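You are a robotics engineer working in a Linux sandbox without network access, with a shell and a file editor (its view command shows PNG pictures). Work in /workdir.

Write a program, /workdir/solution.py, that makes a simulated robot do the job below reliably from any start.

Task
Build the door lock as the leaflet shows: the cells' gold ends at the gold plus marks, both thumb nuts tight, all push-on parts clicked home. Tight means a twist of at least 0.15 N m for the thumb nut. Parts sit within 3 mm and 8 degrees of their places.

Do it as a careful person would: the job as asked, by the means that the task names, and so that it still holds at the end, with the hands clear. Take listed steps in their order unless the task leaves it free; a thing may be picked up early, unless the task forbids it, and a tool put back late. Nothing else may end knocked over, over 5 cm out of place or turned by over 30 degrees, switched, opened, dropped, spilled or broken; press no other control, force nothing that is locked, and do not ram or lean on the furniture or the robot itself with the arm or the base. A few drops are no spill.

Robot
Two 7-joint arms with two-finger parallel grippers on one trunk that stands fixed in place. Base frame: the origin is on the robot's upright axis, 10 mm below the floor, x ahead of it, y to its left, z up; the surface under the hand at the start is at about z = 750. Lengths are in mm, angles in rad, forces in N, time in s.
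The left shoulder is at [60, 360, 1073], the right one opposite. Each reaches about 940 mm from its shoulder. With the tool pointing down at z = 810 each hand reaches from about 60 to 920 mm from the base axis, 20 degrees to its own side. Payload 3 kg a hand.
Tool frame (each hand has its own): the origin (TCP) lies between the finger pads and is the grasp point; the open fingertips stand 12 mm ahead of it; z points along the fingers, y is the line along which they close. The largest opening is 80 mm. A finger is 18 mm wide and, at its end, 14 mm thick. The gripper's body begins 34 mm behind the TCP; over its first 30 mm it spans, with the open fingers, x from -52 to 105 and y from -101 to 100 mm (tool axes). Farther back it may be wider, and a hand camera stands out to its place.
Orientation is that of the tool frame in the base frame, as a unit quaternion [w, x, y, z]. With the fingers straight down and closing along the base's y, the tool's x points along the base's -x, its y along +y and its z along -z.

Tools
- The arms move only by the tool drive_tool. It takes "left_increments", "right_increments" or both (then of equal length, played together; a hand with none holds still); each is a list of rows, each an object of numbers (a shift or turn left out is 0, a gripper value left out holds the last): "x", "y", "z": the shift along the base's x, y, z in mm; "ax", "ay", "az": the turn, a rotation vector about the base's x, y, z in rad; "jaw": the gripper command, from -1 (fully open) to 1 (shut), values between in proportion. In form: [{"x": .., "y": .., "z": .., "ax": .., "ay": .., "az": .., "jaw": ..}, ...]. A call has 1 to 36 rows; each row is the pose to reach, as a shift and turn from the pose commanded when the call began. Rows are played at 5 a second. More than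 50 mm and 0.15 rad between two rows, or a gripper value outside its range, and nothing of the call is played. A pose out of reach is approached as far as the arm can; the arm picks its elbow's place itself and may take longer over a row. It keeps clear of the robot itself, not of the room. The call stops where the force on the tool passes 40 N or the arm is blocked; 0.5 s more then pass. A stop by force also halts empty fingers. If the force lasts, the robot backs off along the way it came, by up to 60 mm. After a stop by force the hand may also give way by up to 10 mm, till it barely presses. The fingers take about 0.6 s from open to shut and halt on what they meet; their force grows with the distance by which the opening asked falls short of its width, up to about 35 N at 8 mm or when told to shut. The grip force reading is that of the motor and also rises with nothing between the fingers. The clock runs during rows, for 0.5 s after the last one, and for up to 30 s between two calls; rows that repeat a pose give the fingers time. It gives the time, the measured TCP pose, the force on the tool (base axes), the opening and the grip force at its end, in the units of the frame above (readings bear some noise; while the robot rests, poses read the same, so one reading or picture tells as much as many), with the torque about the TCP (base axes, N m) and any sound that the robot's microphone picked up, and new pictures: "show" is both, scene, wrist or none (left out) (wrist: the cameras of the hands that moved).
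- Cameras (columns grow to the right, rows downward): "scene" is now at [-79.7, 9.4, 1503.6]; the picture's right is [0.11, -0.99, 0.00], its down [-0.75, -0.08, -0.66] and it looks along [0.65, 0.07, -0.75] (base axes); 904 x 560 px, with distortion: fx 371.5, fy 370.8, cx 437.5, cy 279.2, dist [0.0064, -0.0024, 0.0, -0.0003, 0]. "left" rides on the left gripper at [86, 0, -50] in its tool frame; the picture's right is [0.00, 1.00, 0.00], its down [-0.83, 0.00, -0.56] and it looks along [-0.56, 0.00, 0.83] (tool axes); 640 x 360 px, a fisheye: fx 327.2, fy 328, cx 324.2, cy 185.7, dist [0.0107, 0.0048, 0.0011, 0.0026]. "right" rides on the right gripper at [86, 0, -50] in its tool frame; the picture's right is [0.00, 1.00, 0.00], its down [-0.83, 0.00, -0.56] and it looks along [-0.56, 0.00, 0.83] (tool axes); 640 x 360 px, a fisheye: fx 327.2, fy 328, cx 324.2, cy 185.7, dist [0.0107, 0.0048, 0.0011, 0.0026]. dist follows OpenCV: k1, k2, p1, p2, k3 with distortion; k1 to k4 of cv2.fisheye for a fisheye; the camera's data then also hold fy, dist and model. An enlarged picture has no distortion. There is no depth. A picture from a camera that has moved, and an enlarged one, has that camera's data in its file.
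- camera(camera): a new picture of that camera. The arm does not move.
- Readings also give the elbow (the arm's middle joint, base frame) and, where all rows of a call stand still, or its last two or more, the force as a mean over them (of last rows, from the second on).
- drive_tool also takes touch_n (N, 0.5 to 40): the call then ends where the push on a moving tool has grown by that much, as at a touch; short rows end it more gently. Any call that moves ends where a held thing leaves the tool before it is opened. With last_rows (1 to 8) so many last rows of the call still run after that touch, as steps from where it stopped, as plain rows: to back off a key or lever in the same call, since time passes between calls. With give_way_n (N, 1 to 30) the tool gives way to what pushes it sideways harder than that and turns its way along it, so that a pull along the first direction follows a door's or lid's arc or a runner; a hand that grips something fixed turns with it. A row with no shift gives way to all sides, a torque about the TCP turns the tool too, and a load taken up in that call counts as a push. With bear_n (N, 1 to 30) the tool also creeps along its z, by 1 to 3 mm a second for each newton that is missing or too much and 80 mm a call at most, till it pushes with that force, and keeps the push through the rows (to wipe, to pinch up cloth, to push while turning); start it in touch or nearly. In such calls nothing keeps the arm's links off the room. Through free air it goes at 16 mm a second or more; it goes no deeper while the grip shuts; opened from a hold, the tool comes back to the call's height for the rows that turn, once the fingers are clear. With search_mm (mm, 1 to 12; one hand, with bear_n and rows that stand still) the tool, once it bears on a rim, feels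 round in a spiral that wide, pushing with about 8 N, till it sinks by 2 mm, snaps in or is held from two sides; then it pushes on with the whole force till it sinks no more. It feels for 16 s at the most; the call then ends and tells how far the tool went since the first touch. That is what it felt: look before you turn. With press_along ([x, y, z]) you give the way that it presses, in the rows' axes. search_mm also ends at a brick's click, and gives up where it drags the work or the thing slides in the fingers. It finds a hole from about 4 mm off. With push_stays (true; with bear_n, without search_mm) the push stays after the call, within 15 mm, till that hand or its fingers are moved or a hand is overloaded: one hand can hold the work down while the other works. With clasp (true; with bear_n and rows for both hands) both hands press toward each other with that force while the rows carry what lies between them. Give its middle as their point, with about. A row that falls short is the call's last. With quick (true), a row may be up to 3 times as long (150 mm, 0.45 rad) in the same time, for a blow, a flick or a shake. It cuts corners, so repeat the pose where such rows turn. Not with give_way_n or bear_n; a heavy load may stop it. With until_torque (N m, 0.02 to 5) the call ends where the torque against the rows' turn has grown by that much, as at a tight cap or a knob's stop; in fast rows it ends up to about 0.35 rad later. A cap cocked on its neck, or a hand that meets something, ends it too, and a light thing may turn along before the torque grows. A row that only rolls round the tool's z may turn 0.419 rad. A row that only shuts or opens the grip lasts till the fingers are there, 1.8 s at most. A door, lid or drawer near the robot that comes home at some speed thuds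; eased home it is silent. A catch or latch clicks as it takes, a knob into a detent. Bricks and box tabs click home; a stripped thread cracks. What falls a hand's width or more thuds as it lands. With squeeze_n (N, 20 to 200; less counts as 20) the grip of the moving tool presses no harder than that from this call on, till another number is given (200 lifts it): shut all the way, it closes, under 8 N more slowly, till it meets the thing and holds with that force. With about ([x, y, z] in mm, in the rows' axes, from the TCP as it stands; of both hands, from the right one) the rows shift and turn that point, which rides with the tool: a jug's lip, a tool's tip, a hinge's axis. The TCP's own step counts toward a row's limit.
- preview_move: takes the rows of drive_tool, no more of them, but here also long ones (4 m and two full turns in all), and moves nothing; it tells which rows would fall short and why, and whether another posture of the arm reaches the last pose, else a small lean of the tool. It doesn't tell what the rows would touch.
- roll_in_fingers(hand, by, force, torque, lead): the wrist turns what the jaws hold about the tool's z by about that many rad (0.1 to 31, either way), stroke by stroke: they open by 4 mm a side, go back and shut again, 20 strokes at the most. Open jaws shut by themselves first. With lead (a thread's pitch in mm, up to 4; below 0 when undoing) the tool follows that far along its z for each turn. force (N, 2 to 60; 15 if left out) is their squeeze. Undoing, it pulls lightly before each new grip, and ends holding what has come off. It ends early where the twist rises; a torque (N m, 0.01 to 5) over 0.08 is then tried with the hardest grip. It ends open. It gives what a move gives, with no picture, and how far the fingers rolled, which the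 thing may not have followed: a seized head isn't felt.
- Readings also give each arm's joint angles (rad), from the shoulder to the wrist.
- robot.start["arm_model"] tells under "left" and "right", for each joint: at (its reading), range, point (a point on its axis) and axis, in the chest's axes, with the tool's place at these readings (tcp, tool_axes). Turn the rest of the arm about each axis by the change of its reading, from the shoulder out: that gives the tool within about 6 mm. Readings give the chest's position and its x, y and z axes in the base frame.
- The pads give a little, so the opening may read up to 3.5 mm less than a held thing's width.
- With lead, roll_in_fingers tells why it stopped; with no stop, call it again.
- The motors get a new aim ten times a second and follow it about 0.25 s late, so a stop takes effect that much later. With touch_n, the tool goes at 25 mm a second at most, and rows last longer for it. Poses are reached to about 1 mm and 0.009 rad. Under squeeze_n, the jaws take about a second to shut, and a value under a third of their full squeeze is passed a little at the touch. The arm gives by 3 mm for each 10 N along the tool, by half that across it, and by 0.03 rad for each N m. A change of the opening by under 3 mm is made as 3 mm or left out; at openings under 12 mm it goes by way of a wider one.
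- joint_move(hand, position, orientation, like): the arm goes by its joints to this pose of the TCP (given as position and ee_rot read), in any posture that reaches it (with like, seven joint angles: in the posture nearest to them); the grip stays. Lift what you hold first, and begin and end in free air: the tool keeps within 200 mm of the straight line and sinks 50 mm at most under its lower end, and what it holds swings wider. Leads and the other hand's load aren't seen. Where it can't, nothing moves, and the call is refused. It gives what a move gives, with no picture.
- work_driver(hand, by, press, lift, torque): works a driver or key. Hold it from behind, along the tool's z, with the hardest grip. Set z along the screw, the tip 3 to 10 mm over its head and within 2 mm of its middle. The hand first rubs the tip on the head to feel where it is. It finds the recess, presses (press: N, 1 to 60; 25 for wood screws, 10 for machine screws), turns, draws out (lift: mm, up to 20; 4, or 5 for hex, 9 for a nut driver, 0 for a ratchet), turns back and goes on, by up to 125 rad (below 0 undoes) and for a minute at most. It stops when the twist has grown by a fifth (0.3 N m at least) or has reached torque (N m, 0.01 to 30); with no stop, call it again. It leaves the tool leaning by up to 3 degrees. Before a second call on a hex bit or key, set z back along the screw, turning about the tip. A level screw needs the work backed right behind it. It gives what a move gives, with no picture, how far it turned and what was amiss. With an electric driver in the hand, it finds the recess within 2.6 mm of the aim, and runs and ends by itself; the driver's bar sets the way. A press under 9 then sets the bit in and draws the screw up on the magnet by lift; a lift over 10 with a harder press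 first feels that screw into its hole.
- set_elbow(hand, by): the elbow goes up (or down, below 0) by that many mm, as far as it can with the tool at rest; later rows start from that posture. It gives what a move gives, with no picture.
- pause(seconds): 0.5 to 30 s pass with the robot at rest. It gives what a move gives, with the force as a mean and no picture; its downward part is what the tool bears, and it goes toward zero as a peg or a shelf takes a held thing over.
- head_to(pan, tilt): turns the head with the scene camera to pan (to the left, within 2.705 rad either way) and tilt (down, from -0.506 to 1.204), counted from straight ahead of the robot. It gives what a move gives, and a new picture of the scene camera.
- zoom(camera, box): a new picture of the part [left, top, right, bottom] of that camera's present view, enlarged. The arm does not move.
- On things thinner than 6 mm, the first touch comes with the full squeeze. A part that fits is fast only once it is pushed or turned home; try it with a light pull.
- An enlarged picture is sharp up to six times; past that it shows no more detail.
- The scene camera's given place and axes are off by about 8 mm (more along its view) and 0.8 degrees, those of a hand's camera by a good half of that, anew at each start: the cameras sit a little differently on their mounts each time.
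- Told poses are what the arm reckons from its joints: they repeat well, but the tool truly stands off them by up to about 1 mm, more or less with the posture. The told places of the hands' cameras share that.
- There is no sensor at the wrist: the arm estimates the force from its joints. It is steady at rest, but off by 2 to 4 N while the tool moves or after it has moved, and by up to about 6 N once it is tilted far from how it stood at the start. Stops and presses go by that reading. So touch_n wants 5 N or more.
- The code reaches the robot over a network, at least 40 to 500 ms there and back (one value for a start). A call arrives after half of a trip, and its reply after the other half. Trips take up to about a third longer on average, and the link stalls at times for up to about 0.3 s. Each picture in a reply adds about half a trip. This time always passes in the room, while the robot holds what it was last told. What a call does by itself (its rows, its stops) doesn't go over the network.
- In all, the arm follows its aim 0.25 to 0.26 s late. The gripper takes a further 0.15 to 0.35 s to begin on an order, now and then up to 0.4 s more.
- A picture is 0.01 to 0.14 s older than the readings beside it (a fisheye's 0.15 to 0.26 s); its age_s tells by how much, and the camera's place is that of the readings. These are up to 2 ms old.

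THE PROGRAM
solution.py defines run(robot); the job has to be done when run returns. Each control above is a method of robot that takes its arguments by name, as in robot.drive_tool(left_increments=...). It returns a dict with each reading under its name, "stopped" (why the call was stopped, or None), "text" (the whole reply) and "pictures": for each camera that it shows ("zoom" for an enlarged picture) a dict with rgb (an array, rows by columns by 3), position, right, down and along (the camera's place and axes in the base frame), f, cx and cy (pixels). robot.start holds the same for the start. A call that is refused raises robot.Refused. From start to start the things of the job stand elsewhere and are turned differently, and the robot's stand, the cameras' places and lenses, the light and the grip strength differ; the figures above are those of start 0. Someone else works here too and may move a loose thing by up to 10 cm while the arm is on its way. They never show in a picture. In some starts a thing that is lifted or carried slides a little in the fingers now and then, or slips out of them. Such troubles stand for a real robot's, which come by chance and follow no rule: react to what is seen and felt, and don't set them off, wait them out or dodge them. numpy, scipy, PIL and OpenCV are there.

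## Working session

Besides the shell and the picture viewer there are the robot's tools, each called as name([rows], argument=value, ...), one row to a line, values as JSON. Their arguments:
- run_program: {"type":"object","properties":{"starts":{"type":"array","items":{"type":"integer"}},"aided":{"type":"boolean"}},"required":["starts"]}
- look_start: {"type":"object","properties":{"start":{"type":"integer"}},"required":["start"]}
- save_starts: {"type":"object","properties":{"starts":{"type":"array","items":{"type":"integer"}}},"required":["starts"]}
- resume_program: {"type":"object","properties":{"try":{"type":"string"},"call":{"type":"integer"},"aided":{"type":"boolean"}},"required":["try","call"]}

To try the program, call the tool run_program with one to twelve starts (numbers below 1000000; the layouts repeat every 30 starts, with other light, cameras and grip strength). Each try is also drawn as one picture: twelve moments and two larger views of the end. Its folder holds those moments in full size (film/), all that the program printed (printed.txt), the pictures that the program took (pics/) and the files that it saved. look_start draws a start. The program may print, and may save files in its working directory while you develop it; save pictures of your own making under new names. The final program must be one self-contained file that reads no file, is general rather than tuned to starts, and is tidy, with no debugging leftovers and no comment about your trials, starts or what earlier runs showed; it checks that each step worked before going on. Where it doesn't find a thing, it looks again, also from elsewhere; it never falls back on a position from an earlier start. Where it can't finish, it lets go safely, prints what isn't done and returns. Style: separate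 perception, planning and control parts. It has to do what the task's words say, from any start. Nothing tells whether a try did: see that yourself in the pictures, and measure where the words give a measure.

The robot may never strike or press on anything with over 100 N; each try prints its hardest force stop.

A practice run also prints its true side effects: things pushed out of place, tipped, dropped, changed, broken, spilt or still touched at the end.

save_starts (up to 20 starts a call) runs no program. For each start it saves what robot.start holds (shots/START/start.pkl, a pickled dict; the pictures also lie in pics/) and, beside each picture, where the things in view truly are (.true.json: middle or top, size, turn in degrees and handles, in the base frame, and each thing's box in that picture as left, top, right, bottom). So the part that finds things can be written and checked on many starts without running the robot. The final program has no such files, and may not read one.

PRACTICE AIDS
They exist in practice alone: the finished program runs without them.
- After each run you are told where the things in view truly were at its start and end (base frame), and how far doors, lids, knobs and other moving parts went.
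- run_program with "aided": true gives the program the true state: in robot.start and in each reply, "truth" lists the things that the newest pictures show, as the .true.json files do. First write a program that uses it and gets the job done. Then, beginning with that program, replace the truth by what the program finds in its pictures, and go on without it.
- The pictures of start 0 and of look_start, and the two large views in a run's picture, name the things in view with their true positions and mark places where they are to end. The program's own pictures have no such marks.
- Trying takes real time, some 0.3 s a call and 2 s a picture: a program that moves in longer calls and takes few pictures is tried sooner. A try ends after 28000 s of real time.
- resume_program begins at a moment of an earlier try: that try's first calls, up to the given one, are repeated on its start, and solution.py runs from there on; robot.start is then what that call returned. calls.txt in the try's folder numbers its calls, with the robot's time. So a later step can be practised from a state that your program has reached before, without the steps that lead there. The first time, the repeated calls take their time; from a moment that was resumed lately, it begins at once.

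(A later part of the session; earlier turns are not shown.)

View /tmp/a.png

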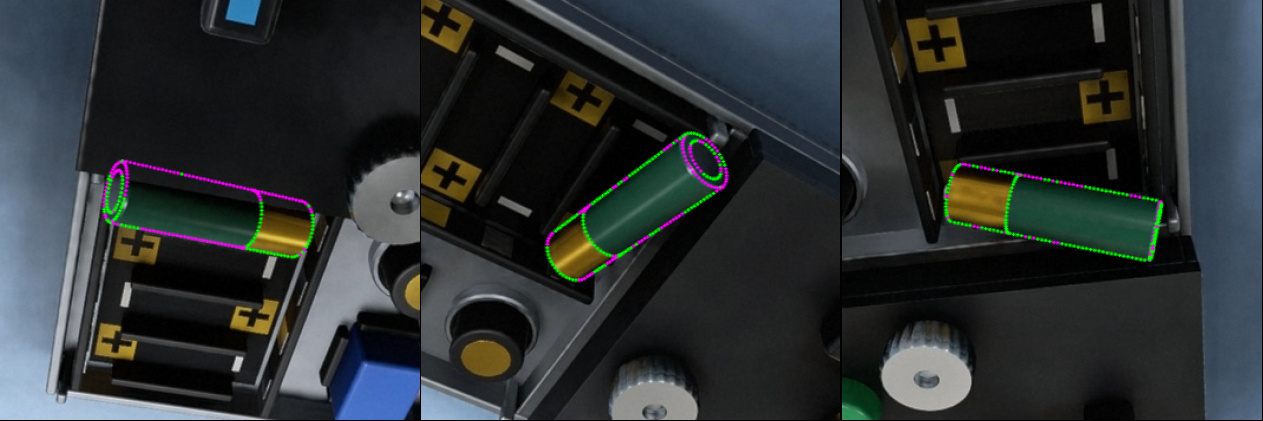

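```bash
cd /workdir && cat dev/study.py; cat src/m_control.py
```

```text
import sys; sys.path.insert(0,'/workdir/dev')
from fuzz import *
def askew(body,level,angles=(0.2,-0.2,0.4,-0.4)):
    for angle in angles:
        turned=body.turned(turn(Z*angle))
        for grip in pinches(turned,level):
            tool=turned.pose@grip.pose
            if grip.gap<10: yield replace(grip,pose=inverse(body.pose)@tool,gap=max(6,2+2*np.abs(apply(inverse(tool),body.skin)[:,1]).max()-grip.width))
def feasible(S,part,grips):
    P=Planner(S,[]); here=S.around(part); oth=[b for b in here if b is not part.body]
    for g in sorted(grips,key=lambda g:g.weakness):
        T=part.body.pose@g.pose
        if g.gap<14 or g.gap>14:
            if any(r.allows(T,5) for r in (Reach(1),Reach(-1))) and P.clearances(T,g.width,oth).min()>.2 and P.clearances(T,g.opening,here).min()>.3: return round(g.weakness,1)
seats=eval(sys.argv[3])
for seed in range(int(sys.argv[1]),int(sys.argv[2])):
    S,seat,part,b=case(seed,seats)
    if b.bottom<S.level+2: print(seed,part.kind.name,'table',flush=True); continue
    S.loose.remove(part); part=Part(part.kind,b.levelled() if b.is_upright else b); S.loose.append(part); S.stray=part; S.adopt(seat)
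    if seat in S.filled: continue
    G=pinches(part.body,S.level); r=feasible(S,part,G)
    if r: print(seed,part.kind.name,'ok',r,flush=True); continue
    out={'askew':feasible(S,part,list(askew(part.body,S.level))),'gap3':feasible(S,part,[replace(g,gap=3) for g in G if g.gap<10])}
    F=dict(S.filled); U=S.unsecured()
    near=sorted(U,key=lambda s:S.seated(s).distance(b.skin)+.01*norm(S.seated(s).middle-b.middle))
    for n in range(1,len(near)+1):
        S.filled={s:y for s,y in F.items() if s not in near[:n]}; S._remodel(); r=feasible(S,part,G)
        if r: out['without']=(n,r); break
    print(seed,part.kind.name,'NONE',S.lock.body.to_own(b.middle).round().astype(int),f't{tilt_of(b.pose):.1f}',out,flush=True)

# =====================================================================================
# Control
# =====================================================================================

class Setback(Exception):
    """A step did not go as planned; the job looks again and takes it up anew."""


class Rig:
    """The robot, with its latest readings and a count of the parts heard to click home, less those that popped out."""

    def __init__(self, robot):
        self.robot, self.reading, self.clicks = robot, robot.start, 0

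    def move(self, control, **arguments):
        try:
            self.reading = getattr(self.robot, control)(**arguments)
        except self.robot.Refused as refusal:
            raise Setback(f"a move was refused: {refusal}")
        sounds = " ".join(line for line in self.reading["text"].splitlines() if line.startswith("heard"))
        self.clicks += sounds.count("snap") + sounds.count("click") - sounds.count("pop")
        return self.reading

    def zoom(self, camera, box):
        return self.robot.zoom(camera=camera, box=[float(edge) for edge in box])["pictures"]["zoom"]


class Head:
    def __init__(self, rig):
        self.rig, self.camera = rig, Camera()

    def look(self, pan, tilt):
        """A view of the whole table, joined from enlarged pictures."""
        lens = self.rig.move("head_to", pan=pan, tilt=tilt)["pictures"]["scene"]
        sides = np.clip(lens["cx"] + lens["f"] * np.array((-0.94, 0.94)), 3, lens["rgb"].shape[1] - 3)
        columns = np.linspace(*sides, 5)
        rows = lens["cy"] + lens["f"] * np.linspace(-0.27, 0.33, 3)
        boxes = [(left - 3, top - 2, right + 3, bottom + 2)
                 for left, right in zip(columns, columns[1:]) for top, bottom in zip(rows, rows[1:])]
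        return View(stitch([self.rig.zoom("scene", box) for box in boxes]), self.camera)


class Arm:
    """One arm with its gripper and its camera."""
    STIFFNESS = 2.7         # N for each mm by which the aim lies below what the tool presses on
    SIDE_GIVE = 0.15        # mm by which the arm gives to a side force of 1 N

    def __init__(self, rig, name):
        self.rig, self.name = rig, name
        side = 1 if name == "left" else -1
        self.reach, self.camera = Reach(side), Camera()
        self.rest, self.rest_joints = tool_pose((420, 500 * side, 1120), 0.0), None
        self.aim = self.pose        # the pose last commanded, from which rows count
        self.is_shut = False
        self.lens = rig.reading["pictures"][name]
        self.mount = inverse(self.pose) @ View(self.lens, self.camera).told

    def read(self, name):
        return np.array(self.rig.reading[f"{self.name}_{name}"], float)

    @property
    def pose(self):
        return pose(self.read("position"), Rotation.from_quat(np.roll(self.read("ee_rot"), -1)).as_matrix())

    @property
    def width(self):
        return float(self.read("width"))

    @property
    def grips(self):
        return self.is_shut and self.width > 2.5

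    @property
    def fingers(self):
        return Body(fingers_shape(self.width), self.pose)

    def _pixels(self, points, camera):
        local = apply(inverse(camera), points)
        angle = np.arctan2(np.linalg.norm(local[:, :2], axis=1), local[:, 2])
        return (self.lens["cx"], self.lens["cy"]) + self.lens["f"] * angle[:, None] * unit(local[:, :2])

    def sees(self, points, tool, blockers):
        """Which of the points the camera would show with the tool at that pose."""
        camera = nudged(tool @ self.mount, self.camera.mount_error)
        pixels = self._pixels(points, camera)
        hidden = np.any([blocker.hides(points, camera[:3, 3], -0.25) for blocker in blockers], axis=0)
        return np.all((pixels > 0) & (pixels < self.lens["rgb"].shape[1::-1]), axis=1) & ~hidden

    def look(self, points, margin=10):
        """An enlarged view round the points."""
        pixels = self._pixels(points, nudged(self.pose @ self.mount, self.camera.mount_error))
        size = np.array(self.lens["rgb"].shape[1::-1])
        low, high = np.clip(pixels.min(axis=0), 0, size), np.clip(pixels.max(axis=0), 0, size)
        half = np.clip((high - low) / 2 + margin, 50, (230, size[1] / 2 - 1))
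        middle = np.clip((low + high) / 2, half, size - half)
        return View(self.rig.zoom(self.name, np.r_[middle - half, middle + half]), self.camera, [self.fingers])

    def _drive(self, changes, opening=None, **guards):
        """Plays shifts and turns from the aim. Returns why the arm stopped short, or None."""
        jaw = {} if opening is None else {"jaw": float(np.clip(1 - opening / 40, -1, 1))}
        rows = [dict(zip(("x", "y", "z", "ax", "ay", "az"), change.tolist()), **jaw) for change in changes]
        stopped = self.rig.move("drive_tool", **{f"{self.name}_increments": rows}, **guards)["stopped"]
        self.is_shut, last = self.is_shut if opening is None else opening == 0, changes[-1]
        self.aim = self.pose if stopped else pose(self.aim[:3, 3] + last[:3], turn(last[3:]) @ self.aim[:3, :3])
        return stopped

    def follow(self, poses, opening=None, **guards):
        for first in range(0, len(poses), 21):
            changes = [np.r_[target[:3, 3] - self.aim[:3, 3], turn_vector(target @ inverse(self.aim))]
                       for target in poses[first:first + 21]]
            if stopped := self._drive(changes, opening, **guards):
                return stopped

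    def glide(self, *targets, opening=None, step=40.0, **guards):
        """Moves through free air by way of the targets, and checks the arrival."""
        for _ in range(3):
            legs = zip((self.aim, *targets), targets)
            poses = [tool for start, end in legs for tool in self.reach.path(start, end, step)]
            if stopped := self.follow(poses + poses[-1:], opening, **guards):
                raise Setback(f"the {self.name} arm was stopped: {stopped}")
            miss = offset(self.aim, self.pose)
            if norm(miss[:3]) < 1.5 and norm(miss[3:]) < 0.02:
                return
            self.aim, targets = self.pose, targets[-1:]
        raise Setback(f"the {self.name} arm fell short of its aim")

    def approach(self, tool, step):
        """Moves to the pose with care. A touch just short of it counts as arrival."""
        try:
            self.glide(tool, step=step, touch_n=10)
        except Setback:
            if norm(offset(self.pose, tool)[:3]) > 3:
                raise

    def settle(self):
        """At rest, takes up the posture that the arm first had there, since the elbow wanders during work."""
        if self.rest_joints is None:
            self.rest_joints = self.read("joint angles")
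        if np.abs(self.read("joint angles") - self.rest_joints).max() > 0.5:
            orientation = np.roll(Rotation.from_matrix(self.rest[:3, :3]).as_quat(), 1)
            self.rig.move("joint_move", hand=self.name, position=self.rest[:3, 3].tolist(),
                          orientation=orientation.tolist(), like=self.rest_joints.tolist())
            self.aim = self.pose

    def rise(self, height, step=20.0):
        self.glide(shifted(self.aim, Z * height), step=step)

    def open(self, opening):
        self._drive([np.zeros(6)], opening)

    def shut(self):
        self.open(0)
        return self.width

    def lower(self, depth):
        """Goes down slowly till it touches something. Returns whether it did."""
        return bool(self.follow([shifted(self.aim, -Z * step) for step in np.arange(1, depth + 1)], touch_n=7))

    def feel_round(self):
        """Bears lightly on the rim that it has met, and feels round for the way in."""
        self._drive([np.zeros(6)] * 3, bear_n=7, search_mm=3)
        self.aim = self.pose

    def sink(self, level, slack):
        """Lowers the tool toward the level, feeling for the way if need be. Returns whether it came within slack."""
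        for attempt in range(3):
            if attempt:
                self.feel_round()
            self.lower(self.pose[2, 3] - level + 3)
            if self.pose[2, 3] - level < slack:
                return True
        return False

    def press(self, force):
        """Presses down by steps, giving way sideways, till the force is reached or something clicks; then lets up."""
        at_rest, clicks = self.read("ft_force"), self.rig.clicks
        for _ in range(9):
            push = self.read("ft_force") - at_rest
            if self.rig.clicks > clicks or push[2] > force - 1.5:
                break
            step = np.r_[self.SIDE_GIVE * push[:2], -min(3, (force - push[2]) / self.STIFFNESS)]
            if self.follow([shifted(self.aim, step)]):
                break
        self.follow([self.pose])

    def roll(self, angle, rise=0.0):
        """Turns the hand about the upright through the TCP."""
        shares = np.linspace(0, 1, int(abs(angle) / 0.39) + 2)[1:]
        if stopped := self._drive([np.r_[Z * rise, Z * angle] * share for share in shares]):
            raise Setback(f"the {self.name} arm was stopped: {stopped}")

    def twist(self, torque):
        """Turns what is between the fingers clockwise and lets go. Returns whether it withstood the torque."""
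        reply = self.rig.move("roll_in_fingers", hand=self.name, by=4.0, force=60, torque=torque, lead=PITCH)
        self.aim = self.pose
        return "torque asked for" in (reply["stopped"] or "")
```

```bash
cd /workdir && for d in runs/042_start*; do echo "## $d $(tail -1 $d/trace.txt)"; [ $d != runs/042_start200 ] && grep -E "Setback|DROP|hunt|twist False|passed its limit| feel |pop|touched" $d/trace.txt | cut -c1-170; done
```

```text
## runs/042_start192 #748 1316s end real 1760
#309 628s        feel 0 None [-0.5  0.8  4.3] [ 0.  -0.4  0. ] ['the left tool went since the first touch: [-0.3, 0.8, -4.6]']
## runs/042_start193 #781 1450s end real 1905
#476 867s    DROP knob [581.7, -174.5, 773.0]
#476 871s Setback in fitting the knob: the right arm was stopped: stopped in row 14 (right hand): the held thing left the tool; the commanded pose is now the measured one
#494 913s   hunt knob [ 594. -213.] 13s at [ 592. -213.    6.] tilt 0.02 sup 0.78 col 0.88
#556 1034s    DROP buzzer [490.6, -85.1, 802.8]
#556 1038s Setback in fitting the buzzer: the right arm was stopped: stopped in row 15 (right hand): the held thing left the tool; the commanded pose is now the measured 
#575 1082s   hunt buzzer [ 487. -113.] 14s at [ 487. -113.    7.] tilt 0.02 sup 0.88 col 0.98
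## runs/042_start194 #733 1167s end real 1619
#335 571s      twist False None 3.997 2 [-0.08  0.7   0.56  2.   -0.64  0.62 -2.26]
## runs/042_start195 #858 1542s end real 2014
#189 384s    DROP sensor [446.2, 45.2, 812.9]
#189 387s Setback in fitting the sensor: the left arm was stopped: stopped in row 9 (left hand): the held thing left the tool; the commanded pose is now the measured one
#208 424s   hunt sensor [438.  65.] 11s at [439.  66.   8.] tilt 0.01 sup 0.85 col 0.89
## runs/042_start196 #712 1365s end real 1792
#248 523s        feel 0 None [-0.6 -0.7  3.6] [ 0.3 -1.2 -0.7] ['the right tool went since the first touch: [-0.8, -1.2, -4.7]']
#410 800s Setback in fitting the thumb nut: the thumb nut does not show on its stud
#507 997s        feel 0 None [ 1.3 -0.1  1.3] [ 0.4 -0.9  0.4] ['the right tool went since the first touch: [1.2, 0.0, -4.0]']
## runs/042_start197 #773 1360s end real 1854
#75 153s        feel 0 None [-0.1 -0.6  1.7] [-0.3  0.2  0. ] ['the left tool went since the first touch: [0.1, -0.2, -1.2]']
#203 416s        feel 0 None [-2.4  0.1  1.6] [-1.5  1.2  1.6] ['the left tool went since the first touch: [-1.9, 0.4, -2.7]']
#281 553s        feel 0 None [0.2 0.7 4.6] [-0.3 -0.7  0.9] ['the right tool went since the first touch: [0.0, 0.0, -0.1]']
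## runs/042_start198 #726 1182s end real 1655
#409 687s      twist False None 3.997 2 [ 0.01  0.87  0.55  1.68 -0.6   0.77 -2.34]
## runs/042_start199 #713 1156s end real 1667
#199 379s        feel 0 None [0.4 1.4 1.8] [ 0.  -1.9  0.6] ['the left tool went since the first touch: [0.0, 1.6, -4.6]']
## runs/042_start200 #947 2049s end real 3162
## runs/042_start201 #711 1386s end real 1855
#167 371s        feel 0 None [-1.1 -0.   0.7] [-2.3 -0.1  1.3] ['the left tool went since the first touch: [-1.1, 0.0, -3.1]']
#500 987s        feel 0 None [ 0.9 -2.   2. ] [ 0.3 -1.5  3.3] ['the right tool went since the first touch: [1.0, -2.4, -4.1]']
## runs/042_start202 #925 1791s end real 2234
#86 180s Setback in fitting the yellow gear: the yellow gear is not where it was
#104 215s   hunt yellow gear [504. 310.] 23s at [503. 310.   8.] tilt 0.00 sup 0.73 col 0.98
#159 338s    DROP black gear [591.0, 609.6, 779.5]
#159 340s Setback in fitting the black gear: the left arm was stopped: stopped in row 8 (left hand): the held thing left the tool; the commanded pose is now the measured 
#176 371s   hunt black gear [567. 648.] 24s at [570. 648.  16.] tilt 0.00 sup 0.67 col 1.00
#297 603s    DROP gear cover [611.4, 327.8, 796.1]
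#297 606s Setback in fitting the gear cover: the left arm was stopped: stopped in row 11 (left hand): the held thing left the tool; the commanded pose is now the measured
#314 642s   hunt gear cover [622. 336.] 31s at [622. 336.  12.] tilt 0.00 sup 0.74 col 0.65
#324 688s    DROP gear cover [560.8, 183.2, 796.0]
#324 692s Setback in fitting the gear cover: the left arm was stopped: stopped in row 16 (left hand): the held thing left the tool; the commanded pose is now the measured
#342 729s   hunt gear cover [595. 199.] 35s at [594. 198.  11.] tilt 0.00 sup 0.78 col 0.67
#422 892s      twist False None 3.997 2 [ 0.95  0.38 -0.01  2.47  0.    0.29  1.12]
#474 994s        feel 0 None [-0.3  0.8  3.8] [ 0.9 -0.3 -0.5] ['the left tool went since the first touch: [-0.4, 0.9, -4.4]']
#566 1138s Setback in fitting the button: the button slid in the fingers
#591 1190s   hunt button [499.  58.] 14s at [501.  59.   6.] tilt 0.51 sup 0.77 col 1.00
#731 1425s    ! drive_tool stopped in row 1 (left hand): the force on the tool passed its limit at 40 N (the readings are from after the stop); the commanded pose is now 
#881 1676s    DROP battery cover [761.5, 142.7, 794.1]
#881 1679s Setback in fitting the battery cover: the left arm was stopped: stopped in row 10 (left hand): the held thing left the tool; the commanded pose is now the meas
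#900 1722s   hunt battery cover [779. 168.] 21s at [778. 167.  10.] tilt 0.00 sup 0.77 col 0.68
## runs/042_start203 #745 1181s end real 1698
#258 458s Setback in fitting the thumb nut: the thumb nut is not where it was
#276 491s   hunt thumb nut [339. -87.] 17s at [339. -89.   6.] tilt 0.01 sup 0.77 col 0.93
```

```bash
cd /workdir
cat dev/trace.py; cat dev/lib.py | head -80; cat dev/fuzz.py; cat dev/mk.sh; ls runs/042_start200/state | tail -20; ls runs/041_start180/state | tail
```

```text
# ---- dev tracing (not part of the final program) ----
import pickle, sys, time, os, traceback
np.set_printoptions(precision=2, suppress=True, linewidth=200)
_T = dict(n=0, job=None, t0=time.time(), k=0); _log = open('trace.txt', 'w', buffering=1); os.makedirs('fits', exist_ok=True); os.makedirs('state', exist_ok=True)
_print = print
def log(*a): _print(f"#{_T['n']} {_T['job'].rig.reading['clock']:.0f}s", *a, file=_log)
def print(*a):
    log(*a)
    if not str(a[0]).startswith('  '): _print(f"#{_T['n']}", str(a[0]).replace('Setback in fitting the', '')[:60]) if not str(a[0]).startswith('Setback') else None
_KN = {k.name: k for k in list(globals().values()) if isinstance(k, Kind)}
def _name(shape): return next((k.name for k in _KN.values() if k.shape is shape), 'lock' if isinstance(shape, Group) else '?')
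class _Robot:
    def __init__(s, r): s.r, s.start, s.Refused = r, r.start, r.Refused
    def __getattr__(s, name):
        def f(**a):
            out = getattr(s.r, name)(**a); _T['n'] += 1
            ex = [l for l in out['text'].split('\n') if l.startswith(('heard', 'stopped')) and 'changed by as much' not in l]
            if ex: log('   !', name, ' | '.join(ex)[:250])
            if out.get('stopped') and a.get('touch_n') == 10: h = 'left' if 'left_increments' in a else 'right'; log('   touched', [m.aim[:3, 3] + [a[h + '_increments'][-1][k] for k in 'xyz'] - out[h + '_position'] for m in _T['job'].arms.values() if m.name == h][0].round(1), _T['job'].rig.reading[h + '_ft_force'], out[h + '_ft_force'], out['stopped'])
            if any('left the tool' in l for l in ex): L = _T['job'].load; log('   DROP', L and L.part.kind.name, out[(L.arm.name if L else 'left') + '_position'])
            if 'truth' in out: _T['truth'] = out['truth']
            return out
        return f
_fit = fit_body
def _keep(tag, views, body, out, spreads, frame):
    j = _T['job']; f = f"fits/{_T['n']:04d}_{tag}.pkl"
    V = [(dict(v.picture, rgb=cv2.imencode('.jpg', v.rgb, [1, 93])[1]), v.camera.mount_error, v.camera.white.copy(), [(_name(b.shape), b.pose, b.scale, b.shape.boxes[2][0][1] * 2 if _name(b.shape) == '?' else 0) for b in v.blockers]) for v in views]
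    pickle.dump(dict(views=V, name=_name(body.shape), start=body.pose, end=out.pose, scale=body.scale, spreads=spreads, frame=frame, filled={j.scene.seats.index(s): y for s, y in j.scene.filled.items()}), open(f, 'wb'))
def fit_body(views, body, spreads, frame=None):
    out, share = _fit(views, body, spreads, frame); fr = sys._getframe(1)
    if fr.f_code.co_name in ('<genexpr>', '<listcomp>', 'sighting'): fr = fr.f_back
    if fr.f_code.co_qualname.startswith(('Job.', 'Scene.')):
        F = pose(body.position, body.pose[:3, :3]) if frame is None else frame; d = offset(F, out.pose @ inverse(body.pose) @ F)
        log('    ', fr.f_code.co_name, _name(body.shape), d[:3].round(1), (d[3:] * 1e3).round().astype(int), 'sup', round(share, 2)); _keep(fr.f_code.co_name, views, body, out, spreads, frame)
    return out, share
_spot = spot_again
def spot_again(view, part):
    p = _spot(view, part)
    d = offset(part.body.pose, p.body.pose); log('     spot', part.kind.name, d[:3].round(1), round(d[5] * 1e3), 'sup', round(p.support, 2), 'col', round(p.colour, 2)); _keep('spot', [view], part.body, p.body, None, None)
    return p
def _wrap(cls, name, before=None, after=None):
    f = getattr(cls, name)
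    def g(self, *a, **k):
        s = before(self, *a) if before else None
        r = f(self, *a, **k)
        if after: after(self, s, r, *a)
        return r
    setattr(cls, name, g)
def _state(j, seat):
    s = j.scene; log('==', j.scene.seats.index(seat), seat.kind.name, f"real {time.time() - _T['t0']:.0f}")
    pickle.dump(dict(seat=s.seats.index(seat), level=s.level, scale=s.scale, lock=s.lock.body.pose, filled={s.seats.index(k): y for k, y in s.filled.items()},
        parts=[(p.kind.name, p.body.pose) for p in [s.lock] + s.loose], boxes=[(b.shape.boxes, b.pose) for b in s.leaflet + s.clutter], rim=s.table_rim, n=_T['n'],
        head=(j.head.camera.mount_error, j.head.camera.white), reading={k: v for k, v in j.rig.reading.items() if k != 'pictures'},
        arms={a.name: (a.camera.mount_error, a.camera.white, a.aim, a.mount, dict(a.lens, rgb=a.lens['rgb'].shape)) for a in j.arms.values()}), open(f"state/{_T['n']}.pkl", 'wb'))
_wrap(Job, 'install', _state)
_wrap(Job, 'carry_out', lambda j, m: log('  move', m.part.kind.name, j.arms[m.reach].name, m.part.body.position.round(), '->', 'seat' if m.seat else m.goal[:3, 3].round(), 'lean', round(norm(lean_of(m.part.body.pose @ m.grip.pose)), 2), 'cost', round(m.cost, 1), 'weak', round(m.grip.weakness, 1), 'w', round(m.grip.width), 'tilt', round(tilt_of(m.part.body.pose), 2), round(tilt_of(m.goal), 2)))
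_wrap(Job, 'take', None, lambda j, s, r, m: log('     took', r, 'width', round(j.arms[m.reach].width - m.grip.width, 1), j.arms[m.reach].read('grasp_force')))
def _home():
    f = sys._getframe(1)
    while f and 'home' not in f.f_locals: f = f.f_back
    return f and f.f_locals['home']
_wrap(Arm, 'sink', lambda a, *_: log('       over', (a.pose - _home())[:3, 3].round(1)), lambda a, s, r, *_: log('     sunk', _T['job'].load.part.kind.name, r, (a.pose - _home())[:3, 3].round(1)))
_wrap(Job, 'survey', None, lambda j, s, r: log('  survey', len(j.scene.loose), 'of', len(j.scene.seats) - len(j.scene.filled), 'lock', round(j.scene.lock.merit, 2), [(p.kind.name, round(float(p.merit), 2)) for p in j.scene.loose if p.merit < 1.3]))
_wrap(Job, 'get_ready', None, lambda j, s, r: log('  ready', len(j.scene.loose), round(j.scene.level, 1), round(j.scene.scale, 3), [s.place[3] > 0 for s in j.scene.seats if s.kind is CELL], [(p.kind.name, round(float(p.merit), 2)) for p in j.scene.loose if p.merit < 1.3]))
_wrap(Arm, 'twist', None, lambda a, s, r, t: log('     twist', r, a.rig.reading['stopped'], a.rig.reading.get('fingers rolled'), a.rig.reading.get('strokes'), a.read('joint angles')))
_wrap(Arm, 'settle', lambda a: a.read('joint angles'), lambda a, s, r: log('     settle', a.name, s, a.read('joint angles') if (s != a.read('joint angles')).any() else ''))
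def _pack(v): return (dict(v.picture, rgb=cv2.imencode('.jpg', v.rgb, [1, 95])[1]), v.camera.mount_error, v.camera.white.copy(), [(_name(b.shape), b.pose, b.scale, b.shape.boxes[2][0][1] * 2 if _name(b.shape) == '?' else 0) for b in v.blockers])
def _hunted(h, t, r, point):
    j = _T['job']; log('  hunt', h.kind.name, point[:2].round(), f'{time.process_time() - t:.0f}s', r and f'at {(r.body.middle - Z * h.level).round()} tilt {tilt_of(r.body.pose):.2f} sup {r.support:.2f} col {r.colour:.2f}')
    pickle.dump(dict(views=[_pack(v) for v in h.views], name=h.kind.name, start=h.last.pose, end=(r.body if r else h.last).pose, found=r.support > .4, scale=h.last.scale, point=point, level=h.level, known=[(_name(b.shape), b.pose) for b in h.known],
        filled={j.scene.seats.index(s): y for s, y in j.scene.filled.items()}), open(f"fits/{_T['n']:04d}_hunt.pkl", 'wb'))
_wrap(Hunt, 'near', lambda *a: time.process_time(), _hunted)
_wrap(Job, 'sighting_pose', None, lambda j, s, r, tool, p: norm(offset(tool, r)) > 1 and log('     sighting', offset(tool, r)[1].round()))
def _touch(tag):
    def after(a, s, r, *args):
        h = _home(); log('      ', tag, round(float(args[0]), 1), r, (a.pose - (s if h is None else h))[:3, 3].round(1), a.read('ft_force'))
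    return after
_wrap(Arm, 'feel_round', None, lambda a, s, r: log('       feel 0 None', (a.pose - _home())[:3, 3].round(1), a.read('ft_force'), [l for l in a.rig.reading['text'].splitlines() if 'first touch' in l or 'search' in l][:1]))
_wrap(Arm, 'lower', lambda a, d: a.aim, _touch('lower')); _wrap(Arm, 'press', lambda a, d: a.aim, _touch('press'))
def _restore(robot):
    D = pickle.load(open(open('/workdir/dev/resume.txt').read().strip(), 'rb'))
    robot.start = dict(D['reading'], pictures={n: dict(v[4], rgb=np.zeros(v[4]['rgb'], np.uint8)) for n, v in D['arms'].items()})
    j = _T['job'] = Job(robot); s = j.scene; _T['n'] = D['n']
    for a in j.arms.values(): a.camera.mount_error, a.camera.white, a.aim, a.mount = D['arms'][a.name][:4]
    j.head.camera.mount_error, j.head.camera.white = D['head']
    s.level, s.scale, s.table_rim, s.seats = D['level'], D['scale'], D['rim'], leaflet_seats([1, -1, 1, -1])
    P = [Part(_KN[n], Body(_KN[n].shape, p, s.scale)) for n, p in D['parts']]; s.lock, s.loose = P[0], P[1:]
    B = [Body(Shape().box(*np.c_[b[0][0], b[0][1]].ravel(), show=''), p) for b, p in D['boxes']]; s.leaflet, s.clutter = B[:1], B[1:]
    s.filled = {s.seats[k]: y for k, y in D['filled'].items()}; s._remodel()
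    j.get_ready = lambda: None; inst = j.install
    j.install = lambda seat: None if s.seats.index(seat) < D['seat'] else inst(seat)
    return j
def run(robot):
    robot = _Robot(robot)
    j = _T['job'] = _restore(robot) if robot.start.get('clock', 1) > 0 else Job(robot)
    if 'HOOK' in globals(): HOOK(j)
    if 'STOP' in globals():
        inst = j.install; j.install = lambda seat: inst(seat) if j.scene.seats.index(seat) < STOP else None
    try: j.run()
    except Exception: log(traceback.format_exc()); _print(traceback.format_exc()[-400:])
    log('end real', round(time.time() - _T['t0']))
import sys,pickle,copy,glob,json,time,os
exec(''.join(open(f).read() for f in sorted(glob.glob('/workdir/src/[a-y]_*.py'))))
np.set_printoptions(precision=3,suppress=True,linewidth=170)
def overlay(view,body,reach=0.3,up=1):
    im=cv2.resize(view.rgb,None,fx=up,fy=up,interpolation=cv2.INTER_CUBIC).copy()
    m=match_edges(view,body,reach); px=view.project(body.to_world(m.own)); ms=m.misses(body)
    for p,w,e,s in zip(px,m.weights,ms,m.pixel_size):
        c=(0,255,0) if w>0.1 and abs(e)<max(0.3,1.2*s) else (255,0,255)
        cv2.circle(im,tuple(np.round(((p+0.5)*up-0.5)*16).astype(int)),14,c,-1,cv2.LINE_AA,4)
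    return im
_m=open('/workdir/dev/meas.py').read(); exec(_m[_m.index('def save'):_m.index('def refine')])
KN={k.name:k for k in list(globals().values()) if isinstance(k,Kind)}
def lock_shape(filled):
    s=Scene(); s.seats=leaflet_seats([1,-1,1,-1]); s.filled={s.seats[k]:y for k,y in filled.items()}; return s.lock_kind().shape
def load_fit(path):
    D=pickle.load(open(path,'rb'))
    def shp(n,w=0): return lock_shape(D['filled']) if n=='lock' else fingers_shape(w) if n=='?' else KN[n].shape
    V=[View(dict(p,rgb=cv2.imdecode(p['rgb'],1)),Camera(m,w),[Body(shp(n,o),P,s) for n,P,s,o in B]) for p,m,w,B in D['views']]
    return V,Body(shp(D['name']),D['start'],D['scale']),Body(shp(D['name']),D['end'],D['scale']),D
def refit(build,P,sets,reaches=(1.2,0.8,0.5,0.4,0.3,0.3),ps=1.0,gs=(1,1,.5,.004,.004,.02)):
    """sets = [(views, body)]; fits shape parameters P (dict) + a pose per set"""
    keys=list(P); n=len(keys); x=np.zeros(n+6*len(sets)); sp=np.r_[[ps]*n,gs*len(sets)]
    @lru_cache(64)
    def shp(t): return build(**{k:P[k]+d for k,d in zip(keys,t)})
    def bods(x): return [Body(shp(tuple(x[:n])),nudged(b.pose,x[n+6*i:][:6]),b.scale) for i,(_,b) in enumerate(sets)]
    for r in reaches:
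        M=[(i,match_edges(v,b,r)) for i,((V,_),b) in enumerate(zip(sets,bods(x))) for v in V]; N=len(bods(x)[0].shape.edges)
        def f(x):
            B=bods(x)
            if len(B[0].shape.edges)!=N: B=[Body(bods(x0)[0].shape,b.pose,b.scale) for b in B]
            return np.concatenate([replace(m,own=B[i].shape.outline(B[i].to_own(m.view.eye))[0][m.rows]).misses(B[i]) for i,m in M])
        x0=x; x=robust_step(f,np.concatenate([m.weights for _,m in M]),r,x,sp)
    print({k:round(float(P[k]+d),2) for k,d in zip(keys,x)},[round(float(support([match_edges(v,b,.3) for v in V],b)),2) for (V,_),b in zip(sets,bods(x))])
    return bods(x)
def load_pic(path):
    J=json.load(open(path[:-4]+'.json')); J['rgb']=cv2.imread(path)[...,::-1].copy(); return J
def load_state(path):
    D=pickle.load(open(path,'rb')); S=Scene(); S.level,S.scale,S.table_rim,S.seats=D['level'],D['scale'],D['rim'],leaflet_seats([1,-1,1,-1])
    P=[Part(KN[n],Body(KN[n].shape,p,S.scale)) for n,p in D['parts'] if n in KN]; S.lock,S.loose=P[0],P[1:]
    B=[Body(Shape().box(*np.c_[b[0][0],b[0][1]].ravel(),show=''),p) for b,p in D['boxes']]; S.leaflet,S.clutter=B[:1],B[1:]
    S.filled={S.seats[k]:y for k,y in D['filled'].items()}; S._remodel()
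    return S,D
def states(run): return sorted(glob.glob(f'/workdir/runs/{run}/state/*.pkl'),key=lambda f:int(f.split('/')[-1][:-4]))
def overviews(run):
    fs=sorted(glob.glob(f'/workdir/runs/{run}/pics/*_zoom.png'),key=lambda f:int(f.split('/')[-1].split('_')[0]))
    fs=[f for f in fs if json.load(open(f[:-4]+'.json'))['position'][2]>1400]
    return [fs[k:k+8] for k in range(0,len(fs),8)]
def first_scene(run):
    """the first state, surveyed anew with the present code"""
    S,D=load_state(states(run)[0]); lock=S.lock.body; v=View(stitch([load_pic(f) for f in overviews(run)[0]]),Camera(*D['head'])); S.take_in(v); S.lock.body=S.lock.body.at(lock.pose); return S,v
@lru_cache(None)
def _index(run): return {(round(J['cx'],1),round(J['cy'],1),round(J['position'][2])):f[:-5]+'.png' for f in glob.glob(run+'/pics/*_zoom.json') for J in [json.load(open(f))]}
def load_fit_png(path):
    V,a,b,D=load_fit(path); I=_index(path.split('/fits/')[0]); K=np.array(list(I))
    def png(v): return list(I.values())[np.abs(K-(*v.centre,v.told[2,3])).sum(1).argmin()]
    return [View(dict(v.picture,rgb=cv2.imread(png(v))[...,::-1].copy()),v.camera,v.blockers) for v in V],a,b,D
def load_hunt(f):
    r,s,n=f.split('/'); V,a,b,D=load_fit(glob.glob(f'/workdir/runs/{r}_start{s}/fits/*{n}*hunt.pkl')[0])
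    K=[Body(lock_shape(D['filled']) if n=='lock' else KN[n].shape,p,D['scale']) for n,p in D['known']]
    return Hunt(V,Part(KN[D['name']],a),K,D['level']),D['point'],b
"""offline: drop parts (own models) with a physics library and see whether the planner gets them to their seats. fuzz.py first last [seats]"""
import sys; sys.path.insert(0,'/workdir/dev')
from lib import *
import mujoco
def q(R): return ' '.join(map(str,np.roll(Rotation.from_matrix(R).as_quat(),1)))
def v(p): return ' '.join(str(x/100) for x in p)
def geoms(shape,P,s):
    if isinstance(shape,Group): return ''.join(geoms(m,P,s) for m in shape.members)
    F=shape.frame.copy(); F[:3,3]*=s; F=P@F; out=''
    for lo,hi,r in shape.boxes: out+=f'<geom type="box" pos="{v(apply(F,(lo+hi)/2*s))}" size="{v((hi-lo)/2*s)}" quat="{q(F[:3,:3])}"/>'
    gear=any(shape.rods is k.shape.rods for k in (YELLOW_GEAR,WHITE_GEAR,BLACK_GEAR))
    for k,(x,y,r,z0,z1,_) in enumerate(shape.rods): out+=f'<geom type="cylinder" pos="{v(apply(F,np.array((x,y,(z0+z1)/2))*s))}" size="{v(((r+2.5*(gear and k==0))*s,(z1-z0)/2*s))}" quat="{q(F[:3,:3])}"/>'
    if shape.boxes is CASE.shape.boxes:
        for x,y,r in ((-64.1,-42.2,7.5),(41.9,32.6,11.7)):
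            for a in np.arange(12)*np.pi/6: out+=f'<geom type="box" pos="{v(apply(F,(np.array((x,y,6.4))+r*direction(a))*s))}" size="{v(np.array((1,r*.27,2.2))*s)}" quat="{q(F[:3,:3]@turn(Z*a))}"/>'
    return out
def settle(S,part,body,vel=np.zeros(6)):
    st=''.join(geoms(b.shape,b.pose,b.scale) for b in S.bodies(but=part) if norm(b.middle-body.middle)<b.radius+200 and b not in S.clutter+S.leaflet)
    m=mujoco.MjModel.from_xml_string(f'''<mujoco><option timestep="0.0005" gravity="0 0 -98"/><default><geom condim="6" friction="0.6 0.01 0.004" solref="0.003 0.5"/></default><worldbody><geom type="plane" pos="0 0 {S.level/100}" size="20 20 1"/>{st}
      <body pos="{v(body.position)}" quat="{q(body.pose[:3,:3])}"><freejoint/>{geoms(body.shape,np.eye(4),body.scale)}</body></worldbody></mujoco>''')
    d=mujoco.MjData(m); d.qvel[:]=vel; mujoco.mj_step(m,d,3000)
    return body.at(pose(d.qpos[:3]*100,Rotation.from_quat(np.roll(d.qpos[3:7],-1)).as_matrix()))
RUNS=[r.split('/')[-1] for r in sorted(glob.glob('/workdir/runs/03[69]_*'))]
@lru_cache(None)
def first_states(run):
    out={}
    for f in states(run):
        D=pickle.load(open(f,'rb'))
        if len(D['parts'])==20-D['seat'] and len(D['filled'])==D['seat']: out.setdefault(D['seat'],f)
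    return out
def case(seed,seats=range(19)):
    rng=np.random.default_rng(seed); k=seats[seed%len(seats)]
    while not {k,1}<=set(F:=first_states(RUNS[rng.integers(len(RUNS))])): pass
    S,D=load_state(F[k]); seat=S.seats[k]
    if k==0: S.lock.body=S.lock.body.at(load_state(F[1])[0].lock.body.pose)
    part=S.parts_for(seat)[0]; lock=S.lock.body; goal=seat.pose_in(lock)[:3,3]
    way=unit((part.body.middle-goal)*(1,1,0)); p=goal+way*rng.uniform(0,130)+np.r_[rng.normal(0,8,2),0]
    b=part.body.at(pose(p,turn(Z*rng.uniform(0,7))@turn(Y*rng.normal(0,.15))))
    b=b.resting_on(lock.corners[:,2].max()+10+.2*b.radius)
    b=settle(S,part,b,np.r_[-way*rng.uniform(0,1.1),rng.normal(0,2,3)])
    return S,seat,part,b
def play(S,seat,part,b,say=print):
    S.loose.remove(part); steps=[]
    for n in range(8):
        b=part.kind.alike(b,part.body.pose) if part.kind is CELL else b
        part=Part(part.kind,b.levelled() if b.is_upright else b); S.loose.append(part); S.stray=part; S.adopt(seat)
        if seat in S.filled: return 'ok',steps+['adopted']
        t=time.time(); m=Planner(S,[Reach(1),Reach(-1)]).next_move(part,seat); t=time.time()-t
        where=S.lock.body.to_own(b.middle).round().astype(int); info=f'{where} t{tilt_of(b.pose):.1f}'
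        if m is None: return 'NONE',steps+[f'{info} {t:.0f}s']
        steps.append(f"{info} {'seat' if m.seat else 'drag' if not m.grip.width else 'set'} c{m.cost:.0f} {t:.0f}s")
        if m.seat: return 'ok',steps
        if not m.grip.width and b.bottom>S.level+2: return 'DRAG',steps
        S.tried.append(part.body.pose@m.grip.pose); b=settle(S,part,part.body.at(shifted(m.goal,Z*.3))); S.loose.remove(part)
    return 'LOOP',steps
if __name__=='__main__':
    seeds=range(int(sys.argv[1]),int(sys.argv[2])) if ',' not in sys.argv[1] else map(int,sys.argv[1].strip(',').split(','))
    for seed in seeds:
        S,seat,part,b=case(seed); r,steps=play(S,seat,part,b); print(seed,part.kind.name,r,' | '.join(steps),flush=True)
#!/bin/bash
# mk.sh [devfile...] : solution.py = src + dev files
cd /workdir; cat src/*.py > solution.py; for f in "$@"; do cat dev/$f.py >> solution.py; done
54.pkl
562.pkl
596.pkl
620.pkl
639.pkl
673.pkl
700.pkl
724.pkl
75.pkl
753.pkl
772.pkl
797.pkl
823.pkl
842.pkl
861.pkl
880.pkl
899.pkl
918.pkl
92.pkl
937.pkl
390.pkl
408.pkl
426.pkl
444.pkl
462.pkl
48.pkl
480.pkl
498.pkl
66.pkl
86.pkl
```

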